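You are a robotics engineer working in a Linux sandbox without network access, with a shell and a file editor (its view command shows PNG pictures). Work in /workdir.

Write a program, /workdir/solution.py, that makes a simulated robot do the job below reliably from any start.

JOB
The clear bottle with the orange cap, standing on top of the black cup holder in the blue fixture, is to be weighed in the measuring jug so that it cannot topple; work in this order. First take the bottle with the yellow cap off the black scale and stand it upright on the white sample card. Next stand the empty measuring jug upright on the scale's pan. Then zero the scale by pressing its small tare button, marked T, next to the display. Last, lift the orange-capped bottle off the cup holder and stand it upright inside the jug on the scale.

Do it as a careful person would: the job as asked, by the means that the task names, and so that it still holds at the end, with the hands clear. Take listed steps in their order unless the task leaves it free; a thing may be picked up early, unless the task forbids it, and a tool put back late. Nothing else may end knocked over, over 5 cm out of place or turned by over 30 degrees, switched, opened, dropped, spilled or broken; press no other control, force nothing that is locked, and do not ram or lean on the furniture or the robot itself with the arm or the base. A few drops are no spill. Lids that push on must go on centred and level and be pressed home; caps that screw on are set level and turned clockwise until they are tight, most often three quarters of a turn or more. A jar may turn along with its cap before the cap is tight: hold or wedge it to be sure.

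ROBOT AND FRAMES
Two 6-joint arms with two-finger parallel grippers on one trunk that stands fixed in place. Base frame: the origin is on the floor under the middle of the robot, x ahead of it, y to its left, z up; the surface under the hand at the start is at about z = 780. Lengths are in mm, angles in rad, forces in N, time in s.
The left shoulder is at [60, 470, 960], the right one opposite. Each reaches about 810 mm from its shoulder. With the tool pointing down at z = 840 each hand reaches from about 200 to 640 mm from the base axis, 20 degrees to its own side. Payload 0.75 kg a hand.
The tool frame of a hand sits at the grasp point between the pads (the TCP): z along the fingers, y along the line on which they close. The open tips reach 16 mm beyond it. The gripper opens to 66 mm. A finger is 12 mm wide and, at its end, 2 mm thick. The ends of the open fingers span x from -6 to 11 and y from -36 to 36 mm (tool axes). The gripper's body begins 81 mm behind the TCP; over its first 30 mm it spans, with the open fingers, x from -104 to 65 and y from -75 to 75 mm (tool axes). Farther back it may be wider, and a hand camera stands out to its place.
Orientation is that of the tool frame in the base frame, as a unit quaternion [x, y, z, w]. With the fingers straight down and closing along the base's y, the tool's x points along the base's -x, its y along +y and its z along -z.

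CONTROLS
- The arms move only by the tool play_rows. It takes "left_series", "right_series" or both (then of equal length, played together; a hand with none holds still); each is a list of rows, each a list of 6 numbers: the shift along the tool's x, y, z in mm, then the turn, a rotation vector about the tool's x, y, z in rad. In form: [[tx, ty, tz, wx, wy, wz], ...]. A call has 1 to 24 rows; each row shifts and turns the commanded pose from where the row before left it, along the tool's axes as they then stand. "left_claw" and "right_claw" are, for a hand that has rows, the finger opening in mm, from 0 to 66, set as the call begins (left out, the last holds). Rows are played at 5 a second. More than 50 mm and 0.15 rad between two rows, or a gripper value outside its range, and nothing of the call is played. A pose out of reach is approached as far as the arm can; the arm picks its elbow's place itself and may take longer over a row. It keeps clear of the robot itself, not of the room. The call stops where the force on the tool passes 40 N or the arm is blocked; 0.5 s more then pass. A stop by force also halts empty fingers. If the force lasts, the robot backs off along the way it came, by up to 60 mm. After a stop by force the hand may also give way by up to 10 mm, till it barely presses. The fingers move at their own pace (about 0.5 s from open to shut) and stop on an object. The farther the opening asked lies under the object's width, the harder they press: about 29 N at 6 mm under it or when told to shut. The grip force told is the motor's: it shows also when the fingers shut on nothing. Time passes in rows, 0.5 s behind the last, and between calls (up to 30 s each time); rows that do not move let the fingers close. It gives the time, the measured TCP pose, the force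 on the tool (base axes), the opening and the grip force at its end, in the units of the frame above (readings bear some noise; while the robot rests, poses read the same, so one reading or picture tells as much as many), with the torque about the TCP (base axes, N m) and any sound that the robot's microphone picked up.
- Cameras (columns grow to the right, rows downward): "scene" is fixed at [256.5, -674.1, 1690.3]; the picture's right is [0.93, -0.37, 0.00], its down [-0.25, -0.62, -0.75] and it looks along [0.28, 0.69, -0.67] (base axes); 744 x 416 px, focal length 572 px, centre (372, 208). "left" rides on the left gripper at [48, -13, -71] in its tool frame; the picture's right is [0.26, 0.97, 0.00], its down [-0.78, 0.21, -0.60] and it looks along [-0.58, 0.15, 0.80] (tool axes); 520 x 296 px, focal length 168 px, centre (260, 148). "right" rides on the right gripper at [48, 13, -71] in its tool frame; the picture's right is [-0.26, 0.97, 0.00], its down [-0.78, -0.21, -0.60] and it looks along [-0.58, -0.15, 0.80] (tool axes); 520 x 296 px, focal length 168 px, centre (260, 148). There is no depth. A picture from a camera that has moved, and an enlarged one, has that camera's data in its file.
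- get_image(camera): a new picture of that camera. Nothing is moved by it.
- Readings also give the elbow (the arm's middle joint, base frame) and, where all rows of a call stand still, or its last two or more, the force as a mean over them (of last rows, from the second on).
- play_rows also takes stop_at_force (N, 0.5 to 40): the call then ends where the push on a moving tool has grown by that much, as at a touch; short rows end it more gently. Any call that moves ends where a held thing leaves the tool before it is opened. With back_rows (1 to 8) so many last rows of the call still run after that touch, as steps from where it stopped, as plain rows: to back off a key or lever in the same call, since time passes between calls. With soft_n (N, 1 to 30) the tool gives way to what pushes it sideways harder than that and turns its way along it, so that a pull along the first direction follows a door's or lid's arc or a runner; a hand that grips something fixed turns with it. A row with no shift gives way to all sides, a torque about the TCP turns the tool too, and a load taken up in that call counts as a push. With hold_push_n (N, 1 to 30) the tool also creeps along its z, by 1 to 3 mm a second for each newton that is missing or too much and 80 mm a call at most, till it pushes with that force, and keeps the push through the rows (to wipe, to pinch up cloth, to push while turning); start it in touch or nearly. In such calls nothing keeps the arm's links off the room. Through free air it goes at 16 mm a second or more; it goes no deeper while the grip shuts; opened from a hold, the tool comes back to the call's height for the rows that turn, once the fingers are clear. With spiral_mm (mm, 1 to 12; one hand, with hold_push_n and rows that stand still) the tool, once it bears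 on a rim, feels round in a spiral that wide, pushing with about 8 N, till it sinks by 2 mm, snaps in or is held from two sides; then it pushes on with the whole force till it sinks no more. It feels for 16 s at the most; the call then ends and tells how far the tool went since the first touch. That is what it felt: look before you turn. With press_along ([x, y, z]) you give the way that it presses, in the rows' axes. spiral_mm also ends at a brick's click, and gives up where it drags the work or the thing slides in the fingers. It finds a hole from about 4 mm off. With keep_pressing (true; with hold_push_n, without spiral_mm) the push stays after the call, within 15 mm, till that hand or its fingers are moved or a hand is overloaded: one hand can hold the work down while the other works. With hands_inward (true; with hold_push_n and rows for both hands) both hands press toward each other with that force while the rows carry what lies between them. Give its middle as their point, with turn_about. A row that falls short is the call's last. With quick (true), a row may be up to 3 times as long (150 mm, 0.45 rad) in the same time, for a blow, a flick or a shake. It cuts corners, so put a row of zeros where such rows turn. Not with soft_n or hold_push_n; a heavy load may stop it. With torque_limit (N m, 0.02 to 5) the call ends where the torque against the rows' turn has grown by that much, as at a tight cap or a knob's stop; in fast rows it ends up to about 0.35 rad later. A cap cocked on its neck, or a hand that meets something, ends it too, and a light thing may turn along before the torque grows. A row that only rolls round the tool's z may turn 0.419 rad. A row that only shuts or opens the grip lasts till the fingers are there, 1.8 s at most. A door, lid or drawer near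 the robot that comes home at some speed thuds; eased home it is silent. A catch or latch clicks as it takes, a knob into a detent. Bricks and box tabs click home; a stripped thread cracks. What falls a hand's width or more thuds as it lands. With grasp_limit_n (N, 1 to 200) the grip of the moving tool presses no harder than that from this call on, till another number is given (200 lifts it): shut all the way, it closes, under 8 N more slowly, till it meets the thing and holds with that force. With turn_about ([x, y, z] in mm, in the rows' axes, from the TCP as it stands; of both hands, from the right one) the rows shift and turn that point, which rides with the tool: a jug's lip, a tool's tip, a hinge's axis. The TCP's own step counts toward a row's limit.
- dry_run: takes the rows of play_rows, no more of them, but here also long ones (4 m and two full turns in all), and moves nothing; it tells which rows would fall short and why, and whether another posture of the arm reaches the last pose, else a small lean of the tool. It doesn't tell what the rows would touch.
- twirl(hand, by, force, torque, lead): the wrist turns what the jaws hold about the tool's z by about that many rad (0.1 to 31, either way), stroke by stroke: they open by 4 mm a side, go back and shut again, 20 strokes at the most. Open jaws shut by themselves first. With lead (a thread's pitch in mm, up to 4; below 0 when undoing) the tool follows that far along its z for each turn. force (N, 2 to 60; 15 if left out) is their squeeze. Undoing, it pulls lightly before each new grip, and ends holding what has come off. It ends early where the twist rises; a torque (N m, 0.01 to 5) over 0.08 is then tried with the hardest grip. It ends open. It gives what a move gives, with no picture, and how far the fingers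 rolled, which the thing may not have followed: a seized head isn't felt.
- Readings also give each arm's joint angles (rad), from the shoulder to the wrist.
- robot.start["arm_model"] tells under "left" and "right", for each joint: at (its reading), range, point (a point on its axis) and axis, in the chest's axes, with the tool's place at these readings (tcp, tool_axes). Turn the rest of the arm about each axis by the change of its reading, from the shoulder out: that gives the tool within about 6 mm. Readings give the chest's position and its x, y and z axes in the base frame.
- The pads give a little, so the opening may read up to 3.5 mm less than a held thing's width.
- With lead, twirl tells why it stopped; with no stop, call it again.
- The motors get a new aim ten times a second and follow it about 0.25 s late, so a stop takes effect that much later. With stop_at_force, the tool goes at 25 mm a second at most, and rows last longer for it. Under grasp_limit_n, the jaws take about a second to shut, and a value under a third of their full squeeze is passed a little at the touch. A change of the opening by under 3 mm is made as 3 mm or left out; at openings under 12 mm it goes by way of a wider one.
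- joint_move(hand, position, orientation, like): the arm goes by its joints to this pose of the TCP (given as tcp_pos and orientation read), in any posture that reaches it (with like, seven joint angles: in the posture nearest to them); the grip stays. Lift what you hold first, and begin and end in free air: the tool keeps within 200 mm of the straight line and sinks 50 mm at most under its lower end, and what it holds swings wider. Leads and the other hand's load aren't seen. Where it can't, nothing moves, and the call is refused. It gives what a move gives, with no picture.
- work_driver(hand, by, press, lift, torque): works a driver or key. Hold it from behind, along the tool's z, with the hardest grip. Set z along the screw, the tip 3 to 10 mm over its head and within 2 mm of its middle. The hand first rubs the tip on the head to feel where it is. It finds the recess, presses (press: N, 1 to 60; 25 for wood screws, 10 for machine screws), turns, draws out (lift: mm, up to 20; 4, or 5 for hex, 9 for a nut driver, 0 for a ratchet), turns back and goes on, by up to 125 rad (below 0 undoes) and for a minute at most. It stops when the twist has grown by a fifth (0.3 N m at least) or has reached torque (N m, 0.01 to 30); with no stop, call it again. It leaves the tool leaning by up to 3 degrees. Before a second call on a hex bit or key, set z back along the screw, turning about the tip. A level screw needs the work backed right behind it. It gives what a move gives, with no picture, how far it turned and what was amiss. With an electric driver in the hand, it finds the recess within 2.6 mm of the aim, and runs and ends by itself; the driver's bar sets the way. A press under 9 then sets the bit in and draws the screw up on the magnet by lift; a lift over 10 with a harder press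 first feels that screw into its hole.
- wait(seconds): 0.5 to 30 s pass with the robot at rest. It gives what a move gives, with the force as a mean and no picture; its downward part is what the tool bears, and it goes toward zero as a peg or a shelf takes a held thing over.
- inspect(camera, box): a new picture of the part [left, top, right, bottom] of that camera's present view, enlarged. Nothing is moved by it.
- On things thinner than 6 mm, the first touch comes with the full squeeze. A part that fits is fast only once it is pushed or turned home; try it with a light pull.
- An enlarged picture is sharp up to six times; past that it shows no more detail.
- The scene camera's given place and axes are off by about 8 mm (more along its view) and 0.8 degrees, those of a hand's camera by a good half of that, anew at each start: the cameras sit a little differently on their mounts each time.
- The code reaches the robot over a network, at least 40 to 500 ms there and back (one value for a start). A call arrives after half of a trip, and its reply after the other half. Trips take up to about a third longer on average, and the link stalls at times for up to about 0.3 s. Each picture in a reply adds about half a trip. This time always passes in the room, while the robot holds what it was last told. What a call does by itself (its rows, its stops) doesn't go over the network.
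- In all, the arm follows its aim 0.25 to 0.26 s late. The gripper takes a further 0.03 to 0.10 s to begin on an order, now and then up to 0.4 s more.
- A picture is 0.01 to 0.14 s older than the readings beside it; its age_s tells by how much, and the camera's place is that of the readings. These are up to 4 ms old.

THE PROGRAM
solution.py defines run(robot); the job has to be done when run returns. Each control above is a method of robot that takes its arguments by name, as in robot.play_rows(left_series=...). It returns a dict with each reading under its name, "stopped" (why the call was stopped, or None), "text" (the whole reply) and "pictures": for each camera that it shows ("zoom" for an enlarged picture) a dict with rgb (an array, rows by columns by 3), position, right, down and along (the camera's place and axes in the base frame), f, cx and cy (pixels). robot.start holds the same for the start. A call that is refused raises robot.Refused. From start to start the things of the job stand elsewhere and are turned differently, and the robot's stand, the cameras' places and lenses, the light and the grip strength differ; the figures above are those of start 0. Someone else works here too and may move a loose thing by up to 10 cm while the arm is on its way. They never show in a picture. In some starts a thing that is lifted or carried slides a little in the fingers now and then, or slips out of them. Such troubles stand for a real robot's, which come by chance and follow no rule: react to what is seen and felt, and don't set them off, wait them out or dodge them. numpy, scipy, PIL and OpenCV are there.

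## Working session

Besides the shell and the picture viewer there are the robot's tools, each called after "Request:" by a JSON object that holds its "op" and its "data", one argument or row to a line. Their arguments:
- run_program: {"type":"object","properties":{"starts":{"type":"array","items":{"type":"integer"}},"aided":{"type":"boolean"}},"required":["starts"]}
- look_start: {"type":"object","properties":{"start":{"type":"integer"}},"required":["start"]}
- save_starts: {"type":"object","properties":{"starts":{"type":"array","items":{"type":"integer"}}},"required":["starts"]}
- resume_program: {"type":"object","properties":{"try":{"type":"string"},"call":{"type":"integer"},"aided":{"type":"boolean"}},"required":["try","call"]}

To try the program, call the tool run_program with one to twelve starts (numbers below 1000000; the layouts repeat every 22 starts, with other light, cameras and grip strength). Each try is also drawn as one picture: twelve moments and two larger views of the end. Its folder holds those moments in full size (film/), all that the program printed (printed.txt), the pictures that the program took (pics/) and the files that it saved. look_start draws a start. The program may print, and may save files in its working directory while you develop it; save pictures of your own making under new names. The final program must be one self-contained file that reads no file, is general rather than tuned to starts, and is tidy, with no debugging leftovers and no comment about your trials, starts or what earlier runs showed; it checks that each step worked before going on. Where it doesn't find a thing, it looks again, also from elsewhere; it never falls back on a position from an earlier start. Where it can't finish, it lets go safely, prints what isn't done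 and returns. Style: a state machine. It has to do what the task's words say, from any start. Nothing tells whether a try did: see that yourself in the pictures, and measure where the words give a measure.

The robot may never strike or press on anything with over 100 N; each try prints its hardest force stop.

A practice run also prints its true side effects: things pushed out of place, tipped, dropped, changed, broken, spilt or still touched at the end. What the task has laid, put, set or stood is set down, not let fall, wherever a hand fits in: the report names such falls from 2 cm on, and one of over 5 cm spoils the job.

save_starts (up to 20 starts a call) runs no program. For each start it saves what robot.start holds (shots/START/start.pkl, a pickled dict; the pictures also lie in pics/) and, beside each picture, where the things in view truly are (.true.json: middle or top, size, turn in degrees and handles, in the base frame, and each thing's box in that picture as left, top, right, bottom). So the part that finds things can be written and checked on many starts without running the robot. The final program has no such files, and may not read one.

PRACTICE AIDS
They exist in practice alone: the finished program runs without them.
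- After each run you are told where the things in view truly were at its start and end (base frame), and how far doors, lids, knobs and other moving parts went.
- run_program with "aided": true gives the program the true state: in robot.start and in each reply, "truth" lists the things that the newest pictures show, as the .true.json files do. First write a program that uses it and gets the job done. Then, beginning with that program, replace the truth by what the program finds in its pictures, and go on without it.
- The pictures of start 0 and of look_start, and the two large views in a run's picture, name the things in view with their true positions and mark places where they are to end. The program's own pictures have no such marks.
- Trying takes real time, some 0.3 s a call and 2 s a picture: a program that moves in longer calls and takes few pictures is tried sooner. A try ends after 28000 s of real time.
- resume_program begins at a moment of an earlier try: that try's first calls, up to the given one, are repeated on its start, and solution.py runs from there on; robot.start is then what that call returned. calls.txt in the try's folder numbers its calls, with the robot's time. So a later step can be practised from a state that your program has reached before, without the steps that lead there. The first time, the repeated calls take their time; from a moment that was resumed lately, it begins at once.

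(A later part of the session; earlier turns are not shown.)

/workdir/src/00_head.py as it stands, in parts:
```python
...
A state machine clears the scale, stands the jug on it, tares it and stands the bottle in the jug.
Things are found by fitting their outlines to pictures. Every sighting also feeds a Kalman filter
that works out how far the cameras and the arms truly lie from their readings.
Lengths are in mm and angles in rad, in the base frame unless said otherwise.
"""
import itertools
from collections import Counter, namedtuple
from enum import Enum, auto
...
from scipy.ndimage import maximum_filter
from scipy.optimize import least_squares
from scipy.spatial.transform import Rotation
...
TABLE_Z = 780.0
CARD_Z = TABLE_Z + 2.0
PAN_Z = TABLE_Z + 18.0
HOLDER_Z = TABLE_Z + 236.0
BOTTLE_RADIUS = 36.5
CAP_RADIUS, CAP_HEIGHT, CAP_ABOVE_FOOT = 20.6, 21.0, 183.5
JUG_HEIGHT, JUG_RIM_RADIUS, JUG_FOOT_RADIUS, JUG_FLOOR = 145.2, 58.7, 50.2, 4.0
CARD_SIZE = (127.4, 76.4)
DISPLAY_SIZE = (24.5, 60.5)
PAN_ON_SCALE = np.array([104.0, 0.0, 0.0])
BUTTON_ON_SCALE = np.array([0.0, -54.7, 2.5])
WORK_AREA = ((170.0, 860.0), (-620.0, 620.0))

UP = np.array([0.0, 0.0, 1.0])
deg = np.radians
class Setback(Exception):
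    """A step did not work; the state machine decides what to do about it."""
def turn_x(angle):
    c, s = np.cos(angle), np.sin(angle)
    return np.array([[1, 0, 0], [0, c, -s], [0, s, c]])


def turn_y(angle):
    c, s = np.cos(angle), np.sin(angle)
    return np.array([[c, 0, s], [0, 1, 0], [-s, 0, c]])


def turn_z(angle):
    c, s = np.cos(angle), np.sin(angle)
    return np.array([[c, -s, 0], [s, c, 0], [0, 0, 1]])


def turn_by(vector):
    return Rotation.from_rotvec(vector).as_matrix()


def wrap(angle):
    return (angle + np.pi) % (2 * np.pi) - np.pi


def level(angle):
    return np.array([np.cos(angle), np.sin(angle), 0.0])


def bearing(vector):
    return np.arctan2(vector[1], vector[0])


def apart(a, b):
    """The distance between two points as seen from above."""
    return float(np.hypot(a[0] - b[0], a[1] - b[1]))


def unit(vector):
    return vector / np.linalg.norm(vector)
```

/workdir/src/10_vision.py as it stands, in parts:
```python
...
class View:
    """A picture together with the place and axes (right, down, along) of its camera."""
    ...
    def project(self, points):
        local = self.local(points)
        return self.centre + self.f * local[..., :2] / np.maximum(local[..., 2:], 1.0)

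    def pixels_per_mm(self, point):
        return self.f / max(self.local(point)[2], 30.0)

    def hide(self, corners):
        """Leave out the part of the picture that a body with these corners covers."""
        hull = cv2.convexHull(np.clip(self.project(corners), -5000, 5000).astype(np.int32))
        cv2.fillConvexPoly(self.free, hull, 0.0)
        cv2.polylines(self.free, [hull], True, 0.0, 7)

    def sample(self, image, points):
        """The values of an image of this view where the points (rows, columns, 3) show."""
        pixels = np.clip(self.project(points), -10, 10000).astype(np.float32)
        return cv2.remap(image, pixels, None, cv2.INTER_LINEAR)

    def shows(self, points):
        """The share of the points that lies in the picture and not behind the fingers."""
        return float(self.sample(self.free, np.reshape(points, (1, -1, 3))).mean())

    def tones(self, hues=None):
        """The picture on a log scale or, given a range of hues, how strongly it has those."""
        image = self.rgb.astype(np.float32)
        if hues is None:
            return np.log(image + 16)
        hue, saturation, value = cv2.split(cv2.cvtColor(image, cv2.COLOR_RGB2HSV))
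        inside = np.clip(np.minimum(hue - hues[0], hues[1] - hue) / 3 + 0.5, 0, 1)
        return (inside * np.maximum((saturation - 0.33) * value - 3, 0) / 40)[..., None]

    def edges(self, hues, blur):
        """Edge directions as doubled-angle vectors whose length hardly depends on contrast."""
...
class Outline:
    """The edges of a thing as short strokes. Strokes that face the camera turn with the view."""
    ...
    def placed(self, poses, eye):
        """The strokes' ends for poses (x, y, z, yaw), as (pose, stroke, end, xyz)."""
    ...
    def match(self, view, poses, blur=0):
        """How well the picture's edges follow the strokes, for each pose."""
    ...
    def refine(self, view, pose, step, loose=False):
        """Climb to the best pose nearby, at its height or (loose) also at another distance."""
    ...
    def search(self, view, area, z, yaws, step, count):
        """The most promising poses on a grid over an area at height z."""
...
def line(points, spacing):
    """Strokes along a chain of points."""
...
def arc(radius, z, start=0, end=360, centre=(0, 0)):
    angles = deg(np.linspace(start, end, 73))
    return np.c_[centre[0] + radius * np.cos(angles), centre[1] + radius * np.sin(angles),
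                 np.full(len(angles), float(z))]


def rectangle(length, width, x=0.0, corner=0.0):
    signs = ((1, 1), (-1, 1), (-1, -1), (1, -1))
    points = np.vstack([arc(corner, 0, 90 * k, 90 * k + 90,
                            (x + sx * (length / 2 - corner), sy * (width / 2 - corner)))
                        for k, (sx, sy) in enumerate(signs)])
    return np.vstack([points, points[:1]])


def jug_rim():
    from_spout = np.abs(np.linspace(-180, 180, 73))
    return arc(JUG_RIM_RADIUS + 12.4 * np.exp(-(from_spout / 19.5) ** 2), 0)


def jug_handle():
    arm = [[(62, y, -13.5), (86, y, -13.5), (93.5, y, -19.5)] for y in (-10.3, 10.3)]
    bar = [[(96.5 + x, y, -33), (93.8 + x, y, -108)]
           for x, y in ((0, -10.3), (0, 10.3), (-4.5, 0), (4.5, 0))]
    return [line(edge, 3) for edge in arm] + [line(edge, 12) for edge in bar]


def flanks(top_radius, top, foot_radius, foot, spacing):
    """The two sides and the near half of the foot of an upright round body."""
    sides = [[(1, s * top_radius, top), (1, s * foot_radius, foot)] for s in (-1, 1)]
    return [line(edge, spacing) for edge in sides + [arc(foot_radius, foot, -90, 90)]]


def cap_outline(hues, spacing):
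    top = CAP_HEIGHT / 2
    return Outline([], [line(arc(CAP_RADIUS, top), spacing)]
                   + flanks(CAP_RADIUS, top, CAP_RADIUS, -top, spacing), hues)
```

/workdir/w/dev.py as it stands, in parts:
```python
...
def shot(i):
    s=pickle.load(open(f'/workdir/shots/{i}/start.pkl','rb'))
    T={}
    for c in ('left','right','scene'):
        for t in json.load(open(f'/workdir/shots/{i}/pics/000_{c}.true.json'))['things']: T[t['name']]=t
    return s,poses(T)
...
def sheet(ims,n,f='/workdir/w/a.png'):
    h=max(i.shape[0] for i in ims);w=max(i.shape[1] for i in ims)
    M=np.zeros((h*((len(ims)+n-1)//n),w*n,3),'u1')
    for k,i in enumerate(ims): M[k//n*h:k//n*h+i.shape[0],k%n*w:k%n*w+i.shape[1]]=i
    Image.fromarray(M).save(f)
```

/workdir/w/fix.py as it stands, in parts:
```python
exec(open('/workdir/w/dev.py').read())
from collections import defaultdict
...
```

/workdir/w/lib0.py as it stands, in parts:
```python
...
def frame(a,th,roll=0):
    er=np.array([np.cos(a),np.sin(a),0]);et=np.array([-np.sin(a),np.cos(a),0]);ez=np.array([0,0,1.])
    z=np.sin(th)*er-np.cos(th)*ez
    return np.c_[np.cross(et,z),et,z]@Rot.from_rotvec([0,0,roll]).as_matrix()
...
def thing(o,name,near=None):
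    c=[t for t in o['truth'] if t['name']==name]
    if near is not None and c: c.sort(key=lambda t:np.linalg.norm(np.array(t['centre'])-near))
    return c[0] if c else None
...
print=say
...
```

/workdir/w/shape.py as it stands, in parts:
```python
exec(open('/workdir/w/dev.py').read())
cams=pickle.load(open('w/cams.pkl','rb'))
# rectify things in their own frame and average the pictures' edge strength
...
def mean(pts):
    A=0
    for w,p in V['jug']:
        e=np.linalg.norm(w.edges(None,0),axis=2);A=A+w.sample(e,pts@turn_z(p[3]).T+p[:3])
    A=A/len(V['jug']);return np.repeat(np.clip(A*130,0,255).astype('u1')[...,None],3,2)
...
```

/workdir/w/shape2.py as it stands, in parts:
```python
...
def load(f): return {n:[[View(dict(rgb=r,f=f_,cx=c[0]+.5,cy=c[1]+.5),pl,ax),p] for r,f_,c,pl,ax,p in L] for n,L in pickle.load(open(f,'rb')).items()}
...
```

```bash
cd /workdir && python3 - <<'E'
p='/workdir/src/00_head.py';s=open(p).read()
s=s.replace("Every sighting also feeds a Kalman filter\nthat works out","All sightings together are also used\nto work out")
s=s.replace("from scipy.optimize import least_squares","from scipy.optimize import approx_fprime")
s=s.replace("import itertools\n","import copy\nimport itertools\n")
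open(p,'w').write(s)
E
cat > src/15_things.py <<'E'


def in_frame(points, pose):
    """Points of a thing, given in its own frame, as they lie when it has this pose."""
    return np.asarray(points) @ turn_z(pose[3]).T + pose[:3]


def around(point, reach):
    return [(middle - reach, middle + reach) for middle in point[:2]]


class Kind:
    """How a thing is recognised: by a rough outline to search with, then by a fine one.

    Its pose lies `height` above what it stands on. Its patch is a rectangle that must be brighter,
    or more coloured, than its surroundings by `contrast`. From low down it can't be measured.
    """

    def __init__(self, name, height, rough, fine, step, yaws, score, patch, contrast, steepness):
        self.name, self.height, self.rough, self.fine, self.step = name, height, rough, fine, step
        self.yaws = np.arange(yaws) * 2 * np.pi / yaws
        self.score, self.patch, self.contrast, self.steepness = score, patch, contrast, steepness

    def shown(self, view, pose):
        """The share of the outline that the view shows, or zero if it is too small or flat."""
        sight = view.place - pose[:3]
        if (sight[2] < np.sin(self.steepness) * np.linalg.norm(sight) or view.local(pose[:3])[2] < 60
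                or self.fine.size * view.pixels_per_mm(pose[:3]) < 5):
            return 0.0
        return view.shows(self.fine.placed([pose], view.place))

    def accepts(self, view, pose, score):
        """Whether a fit is good enough to be the thing itself."""
        shown = self.shown(view, pose)
        if shown < 0.6 or score < self.score * shown:
            return False
        tones = view.tones(self.fine.hues).mean(2)
        inner, outer = (view.median(tones, in_frame(line(rectangle(*self.patch), 3)[:, 0] * k, pose))
                        for k in (0.8, 1.4))
        return inner - outer > self.contrast and (self.fine.hues is not None or inner > np.log(55))

    def fits(self, view, area, z, count):
        """The best fitting poses in an area at about this height, with their scores."""
        poses = self.rough.search(view, area, z, self.yaws if self.rough.turning else [0.0],
                                  self.step, count)
        poses = [self.rough.refine(view, pose, self.step / 2)[0] for pose in poses]
        if self.fine.turning and not self.rough.turning:
            poses = [turned for pose in poses
                     for turned in self.fine.search(view, around(pose, 3), z, self.yaws, 3, 2)]
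        fits = sorted((self.fine.refine(view, pose, 2) for pose in poses), key=lambda fit: -fit[1])
        return [self.fine.refine(view, pose, 2, loose=True) for pose, _ in fits[:4]]

    def best(self, view, fits):
        """The best of the fits that is good enough, or None."""
        fits = sorted(fits, key=lambda fit: -fit[1])
        return next((pose for pose, score in fits if self.accepts(view, pose, score)), None)


def bottle_kind(name, hues):
    return Kind(name, CAP_ABOVE_FOOT, cap_outline(hues, 8), cap_outline(hues, 2), step=6, yaws=1,
                score=0.8, patch=(36, 36), contrast=0.2, steepness=deg(-40))


JUG_FLANKS = (JUG_RIM_RADIUS, -6, JUG_FOOT_RADIUS, -JUG_HEIGHT)
SCALE_TOP = rectangle(*SCALE_SIZE, SCALE_MIDDLE, 20)
YELLOW = bottle_kind("the yellow-capped bottle", (37, 68))
ORANGE = bottle_kind("the orange-capped bottle", (12, 33))
CARD = Kind("the card", CARD_Z - TABLE_Z, Outline([line(rectangle(*CARD_SIZE), 16)]),
            Outline([line(rectangle(*CARD_SIZE), 4)]),
            step=10, yaws=40, score=1.3, patch=CARD_SIZE, contrast=0.04, steepness=deg(22))
JUG = Kind("the jug", JUG_HEIGHT,
           Outline([], [line(arc(JUG_RIM_RADIUS, 0), 12)] + flanks(*JUG_FLANKS, 14)),
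           Outline([line(jug_rim(), 3)] + jug_handle(), flanks(*JUG_FLANKS, 12)),
           step=8, yaws=72, score=0.82, patch=(70, 70), contrast=-1.0, steepness=deg(22))
SCALE = Kind("the scale", PAN_Z - TABLE_Z + 0.4,
             Outline([line(SCALE_TOP, 28), line(rectangle(*DISPLAY_SIZE), 12)]),
             Outline([line(SCALE_TOP, 10), line(rectangle(*DISPLAY_SIZE), 2.5),
                      line(arc(8.7, BUTTON_ON_SCALE[2], centre=BUTTON_ON_SCALE[:2]), 5)]),
             step=12, yaws=48, score=1.2, patch=DISPLAY_SIZE, contrast=0.2, steepness=deg(22))
KINDS = (SCALE, CARD, JUG, YELLOW, ORANGE)

# The open fingers as a hand's camera sees them, in the tool frame.
FINGER_EDGES = np.array([[(15.3, 51.1, -20), (8.2, 36.1, 14.8)],
                         [(8.2, 32.8, 14.8), (-2.3, 32.8, 14.8)],
                         [(-2.3, 33.4, 14.8), (-10.9, 35.2, -16)]])
FINGER_CORNERS = np.vstack([*FINGER_EDGES, (23.4, 68.3, -60), (-24.6, 38.1, -65)])
FINGERS = Outline([line(edge * (1, s, 1), 1.2) for s in (-1, 1) for edge in FINGER_EDGES],
                  turning=False)


def finger_offset(view):
    """How far the open fingers show from where they are, in a view set in the tool frame."""
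    sight = unit(-view.place)
    poses = np.vstack([FINGERS.search(view, around(d * sight, 11), d * sight[2], [0.0], 1.2, 1)
                       for d in range(-24, 25, 6)])
    poses = poses[np.argsort(-FINGERS.match(view, poses, 2))[:3]]
    pose, score = max((FINGERS.refine(view, pose, 0.8, loose=True) for pose in poses),
                      key=lambda fit: fit[1])
    return pose[:3], score


def display_ink(view, pose):
    """The dark marks on the scale's display, upright and at four pixels to the millimetre."""
    x, y = np.meshgrid(np.arange(11, -11, -0.25), np.arange(29, -29, -0.25), indexing="ij")
    shade = view.sample(view.rgb[..., 1], in_frame(np.dstack([x, y, 0 * x]), pose))
    return shade < np.mean(np.percentile(shade, (2, 80)))


def reads_zero(ink):
    """Whether the marks are just two: a ring and the unit behind it."""
    count, labels, boxes, _ = cv2.connectedComponentsWithStats(ink.astype(np.uint8))
    marks = sorted(tuple(box) for box in boxes[1:] if box[4] > 120)
    if len(marks) != 2:
        return False
    left, top, width, height, _ = marks[0]
    digit = ink[top:top + height, left:left + width]
    middle = digit[height // 3:2 * height // 3]
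    return bool(width < 0.9 * height and not middle[:, width // 2].any()
                and middle[:, :width // 2].any(1).all() and middle[:, width // 2:].any(1).all())
E
python3 - <<'E'
p='/workdir/src/00_head.py';s=open(p).read()
s=s.replace("DISPLAY_SIZE = (24.5, 60.5)","SCALE_SIZE, SCALE_MIDDLE, DISPLAY_SIZE = (218.5, 167.3), 86.5, (24.5, 60.5)")
open(p,'w').write(s)
p='/workdir/src/10_vision.py';s=open(p).read()
s=s.replace('''    def tones(self''','''    def median(self, image, points):
        """The usual value of an image at those of the points that show."""
        values = self.sample(image, points[None])[self.sample(self.free, points[None]) > 0.5]
        return float(np.median(values)) if len(values) else 0.0

    def tones(self''')
open(p,'w').write(s)
E
cat > src/20_kinematics.py <<'E'


# -------------------------------------------------------------------------------- kinematics

SIDES = ("left", "right")
SHOULDER = {"left": np.array([60.0, 470.0, 960.0]), "right": np.array([60.0, -470.0, 960.0])}
JOINT_SIGNS = {"left": np.array([-1, 1, 1, -1, 1, -1]), "right": np.ones(6)}
UPPER_ARM, FOREARM, HAND, ELBOW_OFFSET = 305.9, 300.0, 199.7, 0.196
JOINT_RANGE = np.array([[-2.6, -1.7, 0.48, -1.6, -1.7, -2.75], [2.6, 1.15, 2.9, 1.6, 2.1, 2.75]])

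Posture = namedtuple("Posture", "elbow wrist tcp axes")


class Stance(namedtuple("Stance", "tcp pitch turn bank", defaults=(0.0, 0.0))):
    """A true pose of a hand. The fingers lean by pitch from straight down towards the heading,
    which is the direction from the shoulder plus turn, and by bank to the left of it."""

    def shifted(self, by):
        return self._replace(tcp=self.tcp + by)

    def towards(self, other, share):
        return Stance(*(a + share * (b - a) for a, b in zip(self, other)))

    def distance(self, other):
        turning = max(abs(a - b) for a, b in zip(self[1:], other[1:]))
        return max(np.linalg.norm(other.tcp - self.tcp), 200 * turning)


def forward(side, joints):
    waist = turn_z(joints[0])
    fore = waist @ turn_y(joints[1] + joints[2])
    axes = fore @ turn_z(joints[3]) @ turn_y(joints[4]) @ turn_z(joints[5])
    elbow = SHOULDER[side] + UPPER_ARM * (waist @ turn_y(joints[1] + ELBOW_OFFSET))[:, 2]
    wrist = elbow + FOREARM * fore[:, 2]
    return Posture(elbow, wrist, wrist + HAND * axes[:, 2], axes)


def inverse(side, tcp, axes):
    """The joint angles for a pose, with the elbow up and the forearm rolled least."""
    wrist = tcp - HAND * axes[:, 2] - SHOULDER[side]
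    cosine = (wrist @ wrist - UPPER_ARM ** 2 - FOREARM ** 2) / (2 * UPPER_ARM * FOREARM)
    bend = np.arccos(np.clip(cosine, -1, 1))
    lean = (np.arctan2(np.hypot(wrist[0], wrist[1]), wrist[2])
            - np.arctan2(FOREARM * np.sin(bend), UPPER_ARM + FOREARM * np.cos(bend)))
    rest = (turn_z(bearing(wrist)) @ turn_y(lean + bend)).T @ axes
    roll = np.arctan2(np.sign(rest[0, 2]) * rest[1, 2], abs(rest[0, 2]) + 1e-9)
    rest = turn_z(roll).T @ rest
    return np.array([bearing(wrist), lean - ELBOW_OFFSET, bend + ELBOW_OFFSET, roll,
                     np.arctan2(rest[0, 2], rest[2, 2]), np.arctan2(rest[1, 0], rest[1, 1])])
E
cat > src/30_world.py <<'E'


# ------------------------------------------------------------------- what is known of the room

# A camera as the readings give it: "scene" in the base frame, that of a hand in its tool frame.
Camera = namedtuple("Camera", "name joints place axes")
Sighting = namedtuple("Sighting", "camera spot local weights")

# What may be off, and by how much as a rule: the scene camera's axes and place,
# and for each arm its place, its joint angles and the axes of its camera.
ARM_DOUBT = [5.0] * 3 + [0.012] * 3 + [0.04] * 3 + [0.005] * 3
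DOUBT = np.array([0.009] * 3 + [6.0, 6.0, 10.0] + ARM_DOUBT + ARM_DOUBT)
ERRORS_OF = {"scene": slice(0, 6), "left": slice(6, 18), "right": slice(18, 30)}


class World:
    """Where the things are, and how far the cameras and arms lie from their readings.

    Each stay of a thing in one place is a spot. Spots and errors are fitted to all sightings.
    """

    def __init__(self):
        self.errors = np.zeros(len(DOUBT))
        self.spots, self.heights, self.sightings = np.zeros((0, 3)), [], []
        self.spot_of, self.yaw_of = {}, {}

    def __contains__(self, kind):
        return kind in self.spot_of

    def __getitem__(self, kind):
        if kind not in self:
            raise Setback(f"{kind.name} has not been found")
        return np.append(self.spots[self.spot_of[kind]], self.yaw_of[kind])

    def put(self, kind, pose):
        """Begin a new stay of a thing, of which only the height is taken as sure."""
        self.spot_of[kind], self.yaw_of[kind] = len(self.spots), pose[3]
        self.spots = np.vstack([self.spots, pose[:3]])
        self.heights.append(pose[2])

    def forget(self, kind):
        self.spot_of.pop(kind, None)

    def seen_by(self, name, kind=None):
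        """How often a camera has seen anything, or a thing in its present place."""
        return sum(sighting.camera.name == name and (kind is None or sighting.spot == self.spot_of[kind])
                   for sighting in self.sightings)

    def pan(self):
        return in_frame(PAN_ON_SCALE, self[SCALE])

    def ground(self, point):
        """The height of what lies under a point."""
        for kind, size, middle, z in ((SCALE, SCALE_SIZE, SCALE_MIDDLE, PAN_Z),
                                      (CARD, CARD_SIZE, 0, CARD_Z)):
            if kind in self:
                local = (point[:3] - self[kind][:3]) @ turn_z(self[kind][3]) - (middle, 0, 0)
                if (np.abs(local[:2]) < np.divide(size, 2)).all():
                    return z
        return TABLE_Z

    def posture(self, side, joints, errors=None):
        """Where an arm truly is when its joints read so."""
        own = (self.errors if errors is None else errors)[ERRORS_OF[side]]
        *points, axes = forward(side, joints + own[3:9])
        return Posture(*(point + own[:3] for point in points), axes)

    def heading(self, side, stance):
        return bearing(stance.tcp - self.errors[ERRORS_OF[side]][:3] - SHOULDER[side]) + stance.turn

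    def axes(self, side, stance):
        return turn_z(self.heading(side, stance)) @ turn_x(stance.bank) @ turn_y(np.pi - stance.pitch)

    def joints(self, side, stance):
        """What an arm's joints read when it truly has this stance, or None if it can't."""
        own = self.errors[ERRORS_OF[side]]
        joints = inverse(side, stance.tcp - own[:3], self.axes(side, stance))
        straight_and_rolled = abs(joints[4]) < 0.35 and abs(joints[3]) > 1e-3
        if straight_and_rolled or (joints < JOINT_RANGE[0]).any() or (joints > JOINT_RANGE[1]).any():
            return None
        return joints - own[3:9]

    def locate(self, camera, errors=None):
        """The true place and axes of a camera."""
        own = (self.errors if errors is None else errors)[ERRORS_OF[camera.name]]
        if camera.name == "scene":
            return camera.place + camera.axes @ own[3:], camera.axes @ turn_by(own[:3])
        posture = self.posture(camera.name, camera.joints, errors)
        axes = posture.axes @ turn_by(own[9:])
        return posture.tcp + axes @ camera.place, axes @ camera.axes

    def sight(self, kind, camera, view, pose):
        """Note that a view shows a thing at this pose."""
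        local = view.local(pose[:3])
        distance, pixel = np.linalg.norm(local), 1 / view.pixels_per_mm(pose[:3])
        sideways = np.hypot(0.7, 0.5 * pixel + (0 if camera.name == "scene" else 0.003 * distance))
        lengthways = 1 + distance * (0.012 + 0.7 * pixel / kind.fine.size)
        along = local / distance
        across = unit(np.cross(along, (0, 1, 0)))
        weights = np.array([across / sideways, np.cross(along, across) / sideways, along / lengthways])
        self.sightings.append(Sighting(camera, self.spot_of[kind], local, weights))

    def misfits(self, state):
        """How far the sightings, the errors and the heights lie from what is to be expected."""
        errors, spots = state[:len(DOUBT)] * DOUBT, state[len(DOUBT):].reshape(-1, 3)
        rows, last = [], None
        for camera, spot, local, weights in self.sightings:
            if camera is not last:
                last, (place, axes) = camera, self.locate(camera, errors)
            rows.append(weights @ ((spots[spot] - place) @ axes - local))
        return np.concatenate([*rows, state[:len(DOUBT)], (spots[:, 2] - self.heights) / 0.7,
                               (spots - self.spots)[:, :2].ravel() / 200])

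    def solve(self):
        """Gauss-Newton steps that trust a sighting the less, the worse it agrees with the rest."""
        state = np.concatenate([self.errors / DOUBT, self.spots.ravel()])
        count = 3 * len(self.sightings)
        for _ in range(2):
            misfits, slopes = self.misfits(state), approx_fprime(state, self.misfits, 1e-4)
            trust = np.ones(len(misfits))
            for _ in range(8):
                step = np.linalg.solve(slopes.T * trust @ slopes, -slopes.T @ (trust * misfits))
                left = (misfits + slopes @ step)[:count].reshape(-1, 3)
                trust[:count] = np.repeat(1 / (1 + (left ** 2).sum(1) / 9), 3)
            state = state + step
        self.errors, self.spots = state[:len(DOUBT)] * DOUBT, state[len(DOUBT):].reshape(-1, 3)
E
cat > src/40_arm.py <<'E'


# ------------------------------------------------------------------------------------ motion

OPEN, SHUT = 66, 0
PAD = np.array([2.5, 0.0, 0.0])
# How far the soft joints come to rest from their aim after turning backwards and forwards.
USUAL_LAG = np.array([[0.004, 0.028, 0.017, 0.002, 0.010, 0.002],
                      [-0.003, 0.002, -0.002, -0.002, -0.003, -0.004]])


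class Arm:
    """Moves one arm to true stances, aiming off by what its joints are found to lag."""

    def __init__(self, robot, world, side):
        self.robot, self.world, self.side = robot, world, side
        self.lag, self.direction = USUAL_LAG.copy(), np.zeros(6)
        self.stance, self.holding = None, False
        self.read(robot.start)
        self.aim = self.joints

    def read(self, reply):
        angles = np.delete(reply[self.side + "_joint angles"], 2)
        self.joints = angles * JOINT_SIGNS[self.side]
        self.width = reply[self.side + "_grip_width"]

    def posture(self):
        return self.world.posture(self.side, self.joints)

    def joints_for(self, stance):
        joints = self.world.joints(self.side, stance)
        if joints is None:
            raise Setback(f"the {self.side} hand does not reach")
        return joints

    def aims_for(self, goals):
        """The aims that bring the joints to these goals, one after the other."""
        reached, aims = self.joints, []
        for goal in goals:
            moving = np.abs(goal - reached) > 0.0015
            self.direction = np.where(moving, np.sign(goal - reached), self.direction)
            reached = np.where(moving, goal, reached)
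            aims.append(goal - self.lag.mean(0) - self.direction * (self.lag[1] - self.lag[0]) / 2)
        return aims

    def learn(self, goal):
        error = np.clip(self.joints - goal, -0.02, 0.02)
        self.lag += error * [self.direction < 0, self.direction > 0]
        self.lag = np.clip(self.lag, USUAL_LAG - 0.04, USUAL_LAG + 0.04)

    def check(self, reply):
        """Take in a reply and raise a setback if its call was cut short."""
        self.read(reply)
        short = any("out of reach" in key for key in reply)
        if reply["stopped"] or short:
            self.aim, self.direction = self.joints, np.zeros(6)
            self.stance = self.stance and self.stance._replace(tcp=self.posture().tcp)
            raise Setback(f"the {self.side} arm was stopped: {reply['stopped'] or 'out of reach'}")

    def play(self, aims, claw=None):
        """Play the rows that lead the commanded pose through these aims."""
        poses = [forward(self.side, self.aim)]
        for aim in aims:
            pieces = int(np.abs(aim - self.aim) @ (19, 19, 13, 8, 8, 8)) + 1
            poses += [forward(self.side, step) for step in np.linspace(self.aim, aim, pieces + 1)[1:]]
            self.aim = aim
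        rows = [[*map(float, (b.tcp - a.tcp) @ a.axes),
                 *map(float, Rotation.from_matrix(a.axes.T @ b.axes).as_rotvec())]
                for a, b in zip(poses, poses[1:])]
        grip = {} if claw is None else {self.side + "_claw": claw}
        for first in range(0, len(rows), 24):
            self.check(self.robot.play_rows(**{self.side + "_series": rows[first:first + 24]}, **grip))

    def jump(self, stance):
        """Go by the joints, through free air, to a stance."""
        goal = self.joints_for(stance)
        aim = self.aims_for([goal])[0]
        pose = forward(self.side, aim)
        reply = self.robot.joint_move(
            hand=self.side, position=pose.tcp.tolist(),
            orientation=Rotation.from_matrix(pose.axes).as_quat().tolist(),
            like=np.insert(aim * JOINT_SIGNS[self.side], 2, 0.0).tolist())
        self.aim, self.stance = aim, stance
        self.check(reply)

    def glide(self, stance, pace=20.0, learning=True):
        """Go straight to a stance, starting and ending softly, at about `pace` mm a row."""
        count = int(self.stance.distance(stance) / pace) + 2
        shares = (1 - np.cos(np.arange(1, count + 1) * np.pi / count)) / 2
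        goals = [self.joints_for(self.stance.towards(stance, share)) for share in shares]
        self.play(self.aims_for(goals))
        self.stance = stance
        if learning:
            self.learn(goals[-1])

    def miss(self):
        return self.posture().tcp - self.stance.tcp

    def settle(self, stance, pace=20.0, within=2.0):
        """Go to a stance and correct until the hand is truly there."""
        self.glide(stance, pace)
        for _ in range(3):
            if np.linalg.norm(self.miss()) < within:
                return
            self.glide(stance)
        if np.linalg.norm(self.miss()) > 7:
            raise Setback(f"something holds the {self.side} hand back")

    def touch_down(self, depth, step=4.0):
        """Sink in short steps until the hand has twice failed to follow."""
        stuck = 0
        for _ in range(int(depth / step)):
            before = self.posture().tcp[2]
            self.glide(self.stance.shifted(-step * UP), learning=False)
            stuck = stuck + 1 if before - self.posture().tcp[2] < 0.4 * step else 0
            if stuck >= 2 and self.miss()[2] > 1.5 * step:
                return
        raise Setback(f"the {self.side} hand met nothing on its way down")

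    def relax(self):
        """Stop pressing on anything, and stay."""
        self.direction = np.zeros(6)
        self.stance = self.stance._replace(tcp=self.posture().tcp)
        self.play(self.aims_for([self.joints]))

    def claw(self, opening):
        self.play([self.aim] * 3, opening)
E
```

```text
(no output)
```

```bash
cd /workdir && cat > w/plat.py <<'E'
exec(open('/workdir/w/dev.py').read())
cams=pickle.load(open('w/cams.pkl','rb'))
g=np.stack(np.meshgrid(np.arange(-100,300,1.),np.arange(250,750,1.)),-1)
ims=[]
Vs=[View(shot(i)[0]['pictures']['scene'],*cams[i]) for i in list(cams)[:60]]
for z in (780,800,820,835,850):
    P=np.dstack([g,np.full(g.shape[:2],z)]);A=0;N=1e-6
    for v in Vs: A=A+v.sample(np.linalg.norm(v.edges(None,0),axis=2),P);N=N+v.sample(v.free,P)
    ims.append(np.repeat(np.clip(A/N*170,0,255).astype('u1')[...,None],3,2))
sheet(ims,5)
E
python3 w/plat.py
```

```text
(no output)
```

View /workdir/w/a.png

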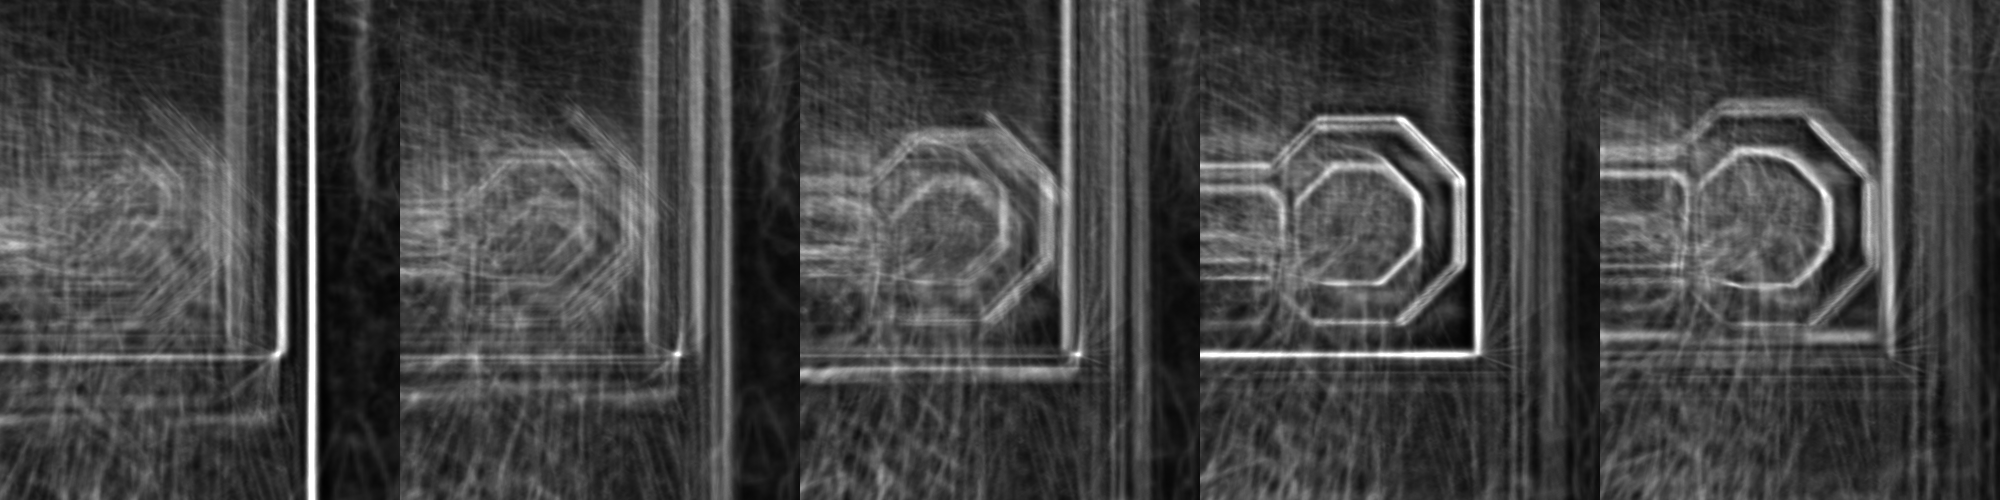

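```bash
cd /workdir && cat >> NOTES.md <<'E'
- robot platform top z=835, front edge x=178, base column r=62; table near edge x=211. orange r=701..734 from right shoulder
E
cat > src/50_eyes.py <<'E'


# -------------------------------------------------------------------------------- perception

class Eyes:
    """Takes pictures and keeps the world up to date with what they show."""

    def __init__(self, robot, world):
        self.robot, self.world = robot, world
        self.mount_shift, self.mount_score = {}, Counter()
        self.yaw_detail, self.cameras, self.views = Counter(), {}, {}
        self.seen = set()

    def take(self, arm=None, box=None):
        """A new view, or an enlarged part of it, from an arm's camera or the scene camera."""
        name = arm.side if arm else "scene"
        if box is None:
            picture = self.robot.get_image(camera=name)["pictures"][name]
        else:
            picture = self.robot.inspect(camera=name, box=box)["pictures"]["zoom"]
        place = np.array(picture["position"], float)
        axes = np.array([picture["right"], picture["down"], picture["along"]], float).T
        view = View(picture, place, axes)
        if arm:
            tool = forward(name, arm.joints)
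            view.place, view.axes = (place - tool.tcp) @ tool.axes, tool.axes.T @ axes
            if box is None:
                self.find_fingers(arm, view)
            view.place = view.place - self.mount_shift.get(name, 0)
            for side in (-1, 1):
                view.hide((FINGER_CORNERS - (0, (OPEN - arm.width) / 2, 0)) * (1, side, 1))
        camera = Camera(name, arm.joints if arm else None, view.place, view.axes)
        view.place, view.axes = self.world.locate(camera)
        if box is None:
            self.cameras[name], self.views[name] = camera, view
        return camera, view

    def find_fingers(self, arm, view):
        """Tell from the open fingers how a hand's camera sits on its mount."""
        if self.mount_score[arm.side] < 1.6 and arm.width > OPEN - 1:
            shift, score = finger_offset(View.of(view))
            if score > max(1.2, self.mount_score[arm.side]):
                self.mount_shift[arm.side], self.mount_score[arm.side] = shift, score

    def enlarge(self, arm, view, points):
        """An enlarged view of the part of a view where these points show."""
        pixels = view.project(np.reshape(points, (-1, 3)))
        middle, half = pixels.mean(0), np.maximum(0.6 * np.ptp(pixels, axis=0) + 6, 30)
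        middle = np.clip(middle, 0, view.size)
        corners = np.clip([middle - half, middle + half], 0, view.size)
        return self.take(arm, [int(edge) for edge in corners.ravel()])

    def expects(self, side, stance, kind):
        """How much of a thing a hand's camera would show from a stance."""
        view = copy.copy(self.views[side])
        joints = self.world.joints(side, stance)
        view.place, view.axes = self.world.locate(self.cameras[side]._replace(joints=joints))
        return kind.shown(view, self.world[kind]) if kind in self.world else 0.0

    def heights(self, kind):
        """The heights at which a thing may stand, its last one first."""
        grounds = {YELLOW: (PAN_Z, CARD_Z), JUG: (TABLE_Z, PAN_Z),
                   ORANGE: (HOLDER_Z, PAN_Z + JUG_FLOOR)}.get(kind, (TABLE_Z,))
        heights = [ground + kind.height for ground in grounds]
        if kind in self.world:
            heights.sort(key=lambda z: abs(z - self.world[kind][2]))
        return heights

    def grounded(self, kind, view, pose):
        """The pose on the same line of sight at which the thing stands on something, or None."""
        sight = pose[:3] - view.place
        for ground in sorted((HOLDER_Z, PAN_Z + JUG_FLOOR, PAN_Z, CARD_Z, TABLE_Z),
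                             key=lambda z: abs(z + kind.height - pose[2])):
            rise = ground + kind.height - pose[2]
            point = pose[:3] + (rise * UP if abs(sight[2]) < 0.25 * np.linalg.norm(sight)
                                else sight * rise / sight[2])
            if (ground in self.grounds(kind, point)
                    and np.linalg.norm(point - pose[:3]) < 15 + 0.2 * np.linalg.norm(sight)):
                return np.append(point, pose[3])
        return None

    def grounds(self, kind, point):
        """What a thing could be standing on at a point."""
        if kind in (SCALE, CARD):
            return [TABLE_Z]
        grounds = [self.world.ground(point)]
        if kind is ORANGE:
            if JUG in self.world and apart(point, self.world[JUG]) < 35:
                grounds = [self.world.ground(self.world[JUG]) + JUG_FLOOR]
            grounds.append(HOLDER_Z)
        return grounds

    def search(self, kind, view, area):
        """The fits of a thing in those parts of an area that a view shows."""
        fits = []
        for z in self.heights(kind):
            if not fits or abs(z - fits[0][0][2]) > 40:
                fits += kind.fits(view, area, z, 8 if area is WORK_AREA else 3)
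        return fits

    def note(self, kind, camera, view, pose, slack):
        """Record a sighting. If it lies more than `slack` from the thing, that has been moved."""
        if kind in self.world:
            off = self.world[kind][:3] - pose[:3]
            along = off @ unit(pose[:3] - view.place)
            if off @ off - 0.9 * along ** 2 * (camera.name != "scene" or 1 / 0.9) > slack ** 2:
                standing = self.grounded(kind, view, pose)
                if standing is None:
                    return
                self.world.put(kind, standing)
                self.yaw_detail[kind] = 0
        else:
            standing = self.grounded(kind, view, pose)
            if standing is None:
                return
            self.world.put(kind, standing)
            self.yaw_detail[kind] = 0
        detail = view.pixels_per_mm(pose[:3])
        if detail > 0.5 * self.yaw_detail[kind]:
            self.world.yaw_of[kind], self.yaw_detail[kind] = pose[3], detail
        if camera.name != "scene" or not self.world.seen_by("scene", kind):
            self.world.sight(kind, camera, view, pose)
        self.seen.add(kind)

    def watch(self, kind, view):
        """Check with the scene camera that a thing is where it was, or else search for it."""
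        watched = kind in self.world and self.world.seen_by("scene", kind)
        if watched:
            pose, score = kind.fine.refine(view, self.world[kind], 1.5)
            if apart(pose, self.world[kind]) < 3.5 and kind.accepts(view, pose, score):
                self.seen.add(kind)
                return
        area = around(self.world[kind], 130) if kind in self.world else WORK_AREA
        hints = [(pose, 1.25 * score) for pose, score in self.search(kind, view, area)]
        for _ in range(2):
            hint = kind.best(view, hints)
            if hint is None:
                return
            camera, zoom = self.enlarge(None, view, kind.fine.placed([hint], view.place))
            pose = kind.best(zoom, kind.fits(zoom, around(hint, 10), hint[2], 2))
            if pose is not None:
                self.note(kind, camera, zoom, pose, 3.5 if watched else 8)
                return
            hints = [fit for fit in hints if apart(fit[0], hint) > 30]

    def spot(self, kind, camera, view):
        """Look for a thing in the view of a hand's camera."""
        if kind in self.world:
            middles = [self.world[kind]]
        else:
            middles = itertools.product(*(np.arange(low + 120, high, 240) for low, high in WORK_AREA))
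        fits = []
        for middle in middles:
            area = around(middle, 130)
            if view.shows([(x, y, self.heights(kind)[0]) for x in np.linspace(*area[0], 5)
                           for y in np.linspace(*area[1], 5)]) > 0.1:
                fits += self.search(kind, view, area)
        if kind in self.world and kind.shown(view, self.world[kind]):
            fits.append(kind.fine.refine(view, self.world[kind], 4, loose=True))
        pose = kind.best(view, fits)
        if pose is not None:
            sure = kind not in self.seen and self.world.seen_by(camera.name) >= 6
            slack = 7 + 0.02 * np.linalg.norm(pose[:3] - view.place) if sure else np.inf
            self.note(kind, camera, view, pose, slack)

    def look(self, arm=None, kinds=KINDS):
        """Look for standing things with the scene camera and, if given, an arm's own."""
        self.seen = set()
        view = self.take()[1]
        for kind in kinds:
            self.watch(kind, view)
        if arm:
            camera, view = self.take(arm)
            for kind in kinds:
                self.spot(kind, camera, view)
        if self.world.sightings:
            self.world.solve()
        return self.seen

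    def reads_zero(self, arm):
        """Whether the scale's display shows zero to a hand's camera, or else to the scene's."""
        frame = in_frame(rectangle(*DISPLAY_SIZE), self.world[SCALE])
        for own in (arm, None):
            view = self.take(own)[1]
            if view.shows(frame) > 0.9:
                zoom = self.enlarge(own, view, in_frame(rectangle(90, 140), self.world[SCALE]))[1]
                pose = DISPLAY.refine(zoom, self.world[SCALE], 3, loose=True)[0]
                if reads_zero(display_ink(zoom, pose)):
                    return True
        return False
E
python3 - <<'E'
p='/workdir/src/15_things.py';s=open(p).read()
s=s.replace("KINDS = (SCALE","DISPLAY = Outline([line(rectangle(*DISPLAY_SIZE), 2)])\nKINDS = (SCALE")
open(p,'w').write(s)
p='/workdir/src/10_vision.py';s=open(p).read()
s=s.replace('''        cv2.polylines(self.free, [hull], True, 0.0, 7)
''','''        cv2.polylines(self.free, [hull], True, 0.0, 7)
        self._edges = {}
''')
open(p,'w').write(s)
p='/workdir/src/50_eyes.py';s=open(p).read()
s=s.replace("finger_offset(View.of(view))","finger_offset(view)")
a=s.index("        if kind in self.world:\n            off = ");b=s.index("        detail = view")
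s=s[:a]+'''        off = self.world[kind][:3] - pose[:3] if kind in self.world else None
        if off is None or self.discrepancy(camera, view, pose, off) > slack:
            standing = self.grounded(kind, view, pose)
            if standing is None:
                return
            self.world.put(kind, standing)
            self.yaw_detail[kind] = 0
'''+s[b:]
s=s.replace('''    def note(self''','''    @staticmethod
    def discrepancy(camera, view, pose, off):
        """The size of an offset, of which a camera tells the part along its view but poorly."""
        along = unit(pose[:3] - view.place)
        return np.linalg.norm(off - along * (off @ along) * (0.97 if camera.name == "scene" else 0.6))

    def note(self''')
open(p,'w').write(s)
E
cat > src/60_plan.py <<'E'


# ---------------------------------------------------------------------------------- planning

# The hand as balls (x, y, z, radius) in the tool frame: fingers, body, camera and its counterpart.
FINGER_BALLS = np.array([(2.5, 33, 8, 9), (2.5, 42, -15, 17), (2.5, 52, -50, 24)])
BODY_BALLS = np.array([(0, 42, -108, 34), (0, -42, -108, 34), (48, 0, -86, 27), (-40, 0, -102, 24),
                       (-80, 0, -102, 26), (0, 0, -150, 40), (0, 0, -200, 40)])
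FIXTURE_RADIUS, FIXTURE_TOP = 225.0, HOLDER_Z + 12
PLATFORM_FRONT, PLATFORM_TOP, COLUMN_RADIUS = 178.0, 835.0, 64.0
SAFE_Z, SAFE_RADIUS = 1120.0, 430.0
HOVER, CLEARANCE = 70.0, 18.0

# A hold on a thing: the stance that takes it, and the thing's offset and yaw in the heading's frame.
Grip = namedtuple("Grip", "kind side stance offset yaw")


def in_front(side, heading, radius, z, pitch=0.0):
    """A stance given from the shoulder; the heading counts towards the robot's middle."""
    tcp = SHOULDER[side] + radius * level(heading * (1 if side == "right" else -1))
    return Stance(np.array([tcp[0], tcp[1], z]), pitch)


def body(kind, pose):
    """A standing thing as upright cylinders (x, y, radius, bottom, top)."""
    foot = pose[2] - kind.height
    if kind is JUG:
        spout, handle = in_frame([(-50, 0, 0), (85, 0, 0)], pose)
        return np.array([(*pose[:2], JUG_RIM_RADIUS + 1, foot, pose[2]),
                         (*spout[:2], 22, pose[2] - 30, pose[2]),
                         (*handle[:2], 19, foot + 30, pose[2] - 9)])
    return np.array([(*pose[:2], BOTTLE_RADIUS, foot, pose[2] - 20),
                     (*pose[:2], CAP_RADIUS, foot, pose[2] + CAP_HEIGHT / 2)])


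def gap(cylinders, others):
    """The least room between two sets of upright cylinders."""
    a, b = cylinders[:, None], others[None]
    sideways = np.linalg.norm(a[..., :2] - b[..., :2], axis=-1) - a[..., 2] - b[..., 2]
    return np.maximum(sideways, np.maximum(a[..., 3] - b[..., 4], b[..., 3] - a[..., 4])).min()


def as_cylinders(centres, radii):
    return np.c_[centres[:, :2], radii, centres[:, 2] - radii, centres[:, 2] + radii]


class Planner:
    """Chooses stances and ways that the arms reach and that keep clear of everything."""

    def __init__(self, world):
        self.world = world
        self.fixture = None

    def obstacles(self, *but):
        rows = [body(kind, self.world[kind]) for kind in (JUG, YELLOW, ORANGE)
                if kind in self.world and kind not in but]
        if self.fixture is not None and "fixture" not in but:
            rows.append([(*self.fixture[:2], FIXTURE_RADIUS, TABLE_Z, FIXTURE_TOP)])
        return np.vstack([(0, 0, 0, -1, 0), *rows])

    def room(self, side, stance, obstacles, grip=None, opening=OPEN):
        """How clear an arm, with what it holds, stays of obstacles and of the robot's stand."""
        joints = self.world.joints(side, stance)
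        if joints is None:
            return -np.inf
        arm = self.world.posture(side, joints)
        fingers = FINGER_BALLS - (0, (OPEN - opening) / 2, 0, 0)
        balls = np.vstack([fingers, fingers * (1, -1, 1, 1), BODY_BALLS])
        hand = as_cylinders(arm.tcp + balls[:, :3] @ arm.axes.T, balls[:, 3])
        if grip:
            hand = np.vstack([hand, body(grip.kind, self.carried(grip, stance))])
        stand = np.array([(*SHOULDER[side][:2], COLUMN_RADIUS, 0, 1000),
                          (PLATFORM_FRONT - 1e5, 0, 1e5, 0, PLATFORM_TOP)])
        forearm = as_cylinders(np.linspace(arm.wrist, arm.elbow, 5), np.full(5, 40))
        return min(gap(hand, np.vstack([obstacles, stand])), gap(forearm, obstacles))

    def room_along(self, side, stances, obstacles, grip=None):
        least = np.inf
        for a, b in zip(stances, stances[1:]):
            for share in np.linspace(0, 1, int(a.distance(b) / 30) + 2):
                least = min(least, self.room(side, a.towards(b, share), obstacles, grip))
                if least < 0:
                    return least
        return least

    def backed(self, side, stance, by=HOVER):
        """The stance drawn back along its fingers."""
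        return stance.shifted(-by * self.world.axes(side, stance)[:, 2])

    def hover(self, side, stance):
        """Where the hand waits before it goes to a stance, and where it returns to."""
        for by in (HOVER, 0.65 * HOVER):
            hover = self.backed(side, stance, by)
            if self.world.joints(side, hover) is not None:
                break
        return hover

    def gate(self, side, stance):
        """The stance nearest to this one from which the arm can swing freely."""
        out = (stance.tcp - SHOULDER[side]) * (1, 1, 0)
        radius = np.clip(np.linalg.norm(out), 250 + 130 * np.sin(stance.pitch), SAFE_RADIUS)
        tcp = SHOULDER[side] + radius * unit(out)
        return stance._replace(tcp=np.array([tcp[0], tcp[1], max(SAFE_Z, stance.tcp[2])]))

    def way_in(self, side, stance):
        hover = self.hover(side, stance)
        return [self.gate(side, hover), hover, stance]

    def stance_for(self, side, point, offset, pitch, turn, bank=0.0):
        """The stance at which the point lies at an offset, in the heading's frame, from the TCP."""
        stance = Stance(point[:3], pitch, turn, bank)
        for _ in range(5):
            stance = stance._replace(tcp=point[:3] - turn_z(self.world.heading(side, stance)) @ offset)
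        return stance

    def carried(self, grip, stance):
        """The pose of a held thing."""
        heading = self.world.heading(grip.side, stance)
        return np.append(stance.tcp + turn_z(heading) @ grip.offset, heading + grip.yaw)

    def holding(self, grip, point, turn):
        """The stance that holds a thing at a point."""
        return self.stance_for(grip.side, point, grip.offset, grip.stance.pitch, turn, grip.stance.bank)

    def grip(self, kind, side, pitch, turn=0.0, flank=0):
        """A bottle is taken by its cap, the jug by its wall on the hand's left or right flank."""
        pose = self.world[kind]
        bank = -flank * deg(3.5)
        axes = turn_x(bank) @ turn_y(np.pi - pitch)
        if kind is JUG:
            offset = axes @ PAD + (0, -flank * (JUG_RIM_RADIUS - 1.5), 13)
        else:
            offset = axes @ (PAD + (0, 0, 3))
        stance = self.stance_for(side, pose, offset, pitch, turn, bank)
        return Grip(kind, side, stance, offset, pose[3] - self.world.heading(side, stance))

    def regrip(self, grip):
        """The same hold on the thing as it now stands."""
        stance = grip.stance
        return self.grip(grip.kind, grip.side, stance.pitch, stance.turn, -np.sign(stance.bank))

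    def grips(self, kind):
        """The holds on a thing that can be reached, with what speaks against each."""
        if kind is JUG:
            choices = itertools.product(SIDES, deg([0, 15, 30, 42]), deg(np.arange(-90, 91, 15)), (-1, 1))
        else:
            choices = itertools.product(SIDES, deg([30, 45, 60, 70, 78, 84, 90]))
        obstacles = self.obstacles(kind)
        for choice in choices:
            grip = self.grip(kind, *choice)
            if kind is not JUG or self.on_plain_wall(grip):
                cost = self.cost(grip.side, grip.stance, obstacles)
                if cost < np.inf:
                    yield cost, grip

    @staticmethod
    def on_plain_wall(grip, margin=0.0):
        """Whether the fingers keep clear of the jug's handle and spout."""
        return deg(42) - margin < abs(wrap(grip.yaw - bearing(-grip.offset))) < deg(125) + margin

    def cost(self, side, stance, obstacles):
        """What speaks against working in a stance: little room, a long reach or an odd posture."""
        stances = [stance, stance.shifted(28 * UP), self.hover(side, stance)]
        room = min(self.room(side, each, obstacles) for each in stances)
        if room < 4:
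            return np.inf
        stretch = min(self.world.joints(side, each)[2] for each in stances)
        return (4 * max(0, 40 - room) + 150 * max(0, 0.9 - stretch) + 30 * stance.pitch
                + 15 * abs(stance.turn))

    def handle_misfit(self, yaw):
        """How far the jug's handle or spout would reach into the way of the later steps."""
        pan = self.world.pan()
        from_hand = abs(wrap(yaw - bearing(SHOULDER["right"] - pan)))
        from_button = abs(wrap(yaw - bearing(in_frame(BUTTON_ON_SCALE, self.world[SCALE]) - pan)))
        return max(abs(from_hand - deg(95)) - deg(30), deg(85) - from_button, 0)

    def set_downs(self, grip, point):
        """The stances that stand a held thing at a point, the best first, with their costs."""
        obstacles = self.obstacles(grip.kind, *([JUG] if grip.kind is ORANGE else []))
        options = []
        for turn in deg(np.arange(-135, 136, 15)) if grip.kind is JUG else [0.0]:
            stance = self.holding(grip, point, turn)
            awkward = self.handle_misfit(self.carried(grip, stance)[3]) if grip.kind is JUG else 0
            if awkward < deg(15) or apart(point, self.world.pan()) > 30:
                cost = self.cost(grip.side, stance, obstacles)
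                if cost < np.inf:
                    options.append((cost + 300 * awkward + 10 * abs(turn - grip.stance.turn), stance))
        return sorted(options, key=lambda option: option[0])

    def route(self, grip, start, end):
        """The lowest and shortest way for a held thing from over one stance to over another."""
        obstacles = self.obstacles(grip.kind)
        foot_at = lambda stance: self.carried(grip, stance)[2] - grip.kind.height
        lowest = max(PAN_Z + 26, foot_at(end) + 26)
        aside = np.cross(UP, end.tcp - start.tcp) / max(apart(start.tcp, end.tcp), 1)
        best = (4, None)
        for foot, detour in sorted(itertools.product((lowest, 880, 955, 1010, 1060),
                                                     (0, -70, 70, -140, 140, -210, 210)),
                                   key=lambda way: 2 * way[0] + abs(way[1])):
            if foot < lowest:
                continue
            first, last = (stance.shifted((foot - foot_at(stance)) * UP) for stance in (start, end))
            way = [first, first.towards(last, 0.5).shifted(detour * aside), last]
            if detour and not all(low < v < high for v, (low, high) in zip(way[1].tcp, CLEAR_AREA)):
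                continue
            room = self.room_along(grip.side, way, obstacles, grip)
            best = max(best, (room, way if detour else way[::2]), key=lambda option: option[0])
            if room > CLEARANCE:
                break
        return best[1]

    def transfer(self, kind, point):
        """The best hold by which one arm can take a thing to a point, or None."""
        options = [(cost + more, grip, end) for cost, grip in self.grips(kind)
                   for more, end in self.set_downs(grip, point)[:1]]
        obstacles = self.obstacles(kind)
        for _, grip, end in sorted(options, key=lambda option: option[0])[:12]:
            if (self.room_along(grip.side, self.way_in(grip.side, grip.stance), obstacles) > 4
                    and (kind is ORANGE or self.route(grip, grip.stance, end))):
                return grip
        return None

    def button_presses(self):
        """The ways to put a corner of the shut fingers on the tare button, the best first."""
        button = in_frame(BUTTON_ON_SCALE, self.world[SCALE])
        obstacles, options = self.obstacles(), []
        for pitch, turn in itertools.product(deg([0, 12, 24, 36]), deg(np.arange(-135, 136, 15))):
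            stance = self.on_button(button, pitch, turn)
            room = min(self.room("right", stance, obstacles, opening=SHUT),
                       self.room("right", stance.shifted(HOVER * UP), obstacles))
            if room > 2:
                options.append((4 * max(0, 35 - room) + 15 * abs(turn) - 10 * pitch, pitch, turn))
        return [option[1:] for option in sorted(options)]

    def on_button(self, button, pitch, turn):
        tip = turn_y(np.pi - pitch) @ (7.0 if pitch else PAD[0], 0, 15.5)
        return self.stance_for("right", button, tip, pitch, turn)

    def parks(self, side, eye):
        """Stances out of the way, first those that hide least from the scene camera."""
        points = [self.world[kind][:3] for kind in KINDS if kind in self.world] * 12
        points += list(itertools.product((300, 420, 600, 750), range(-400, 401, 100), (850,)))
        sights = np.array(points) - eye
        sights /= np.linalg.norm(sights, axis=1, keepdims=True)

        def hidden(stance):
            arm = self.world.posture(side, self.world.joints(side, stance))
            hand = np.linspace(arm.wrist, arm.tcp - 60 * arm.axes[:, 2], 3)
            balls = np.vstack([np.linspace(SHOULDER[side], arm.elbow, 5),
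                               np.linspace(arm.elbow, arm.wrist, 5), hand]) - eye
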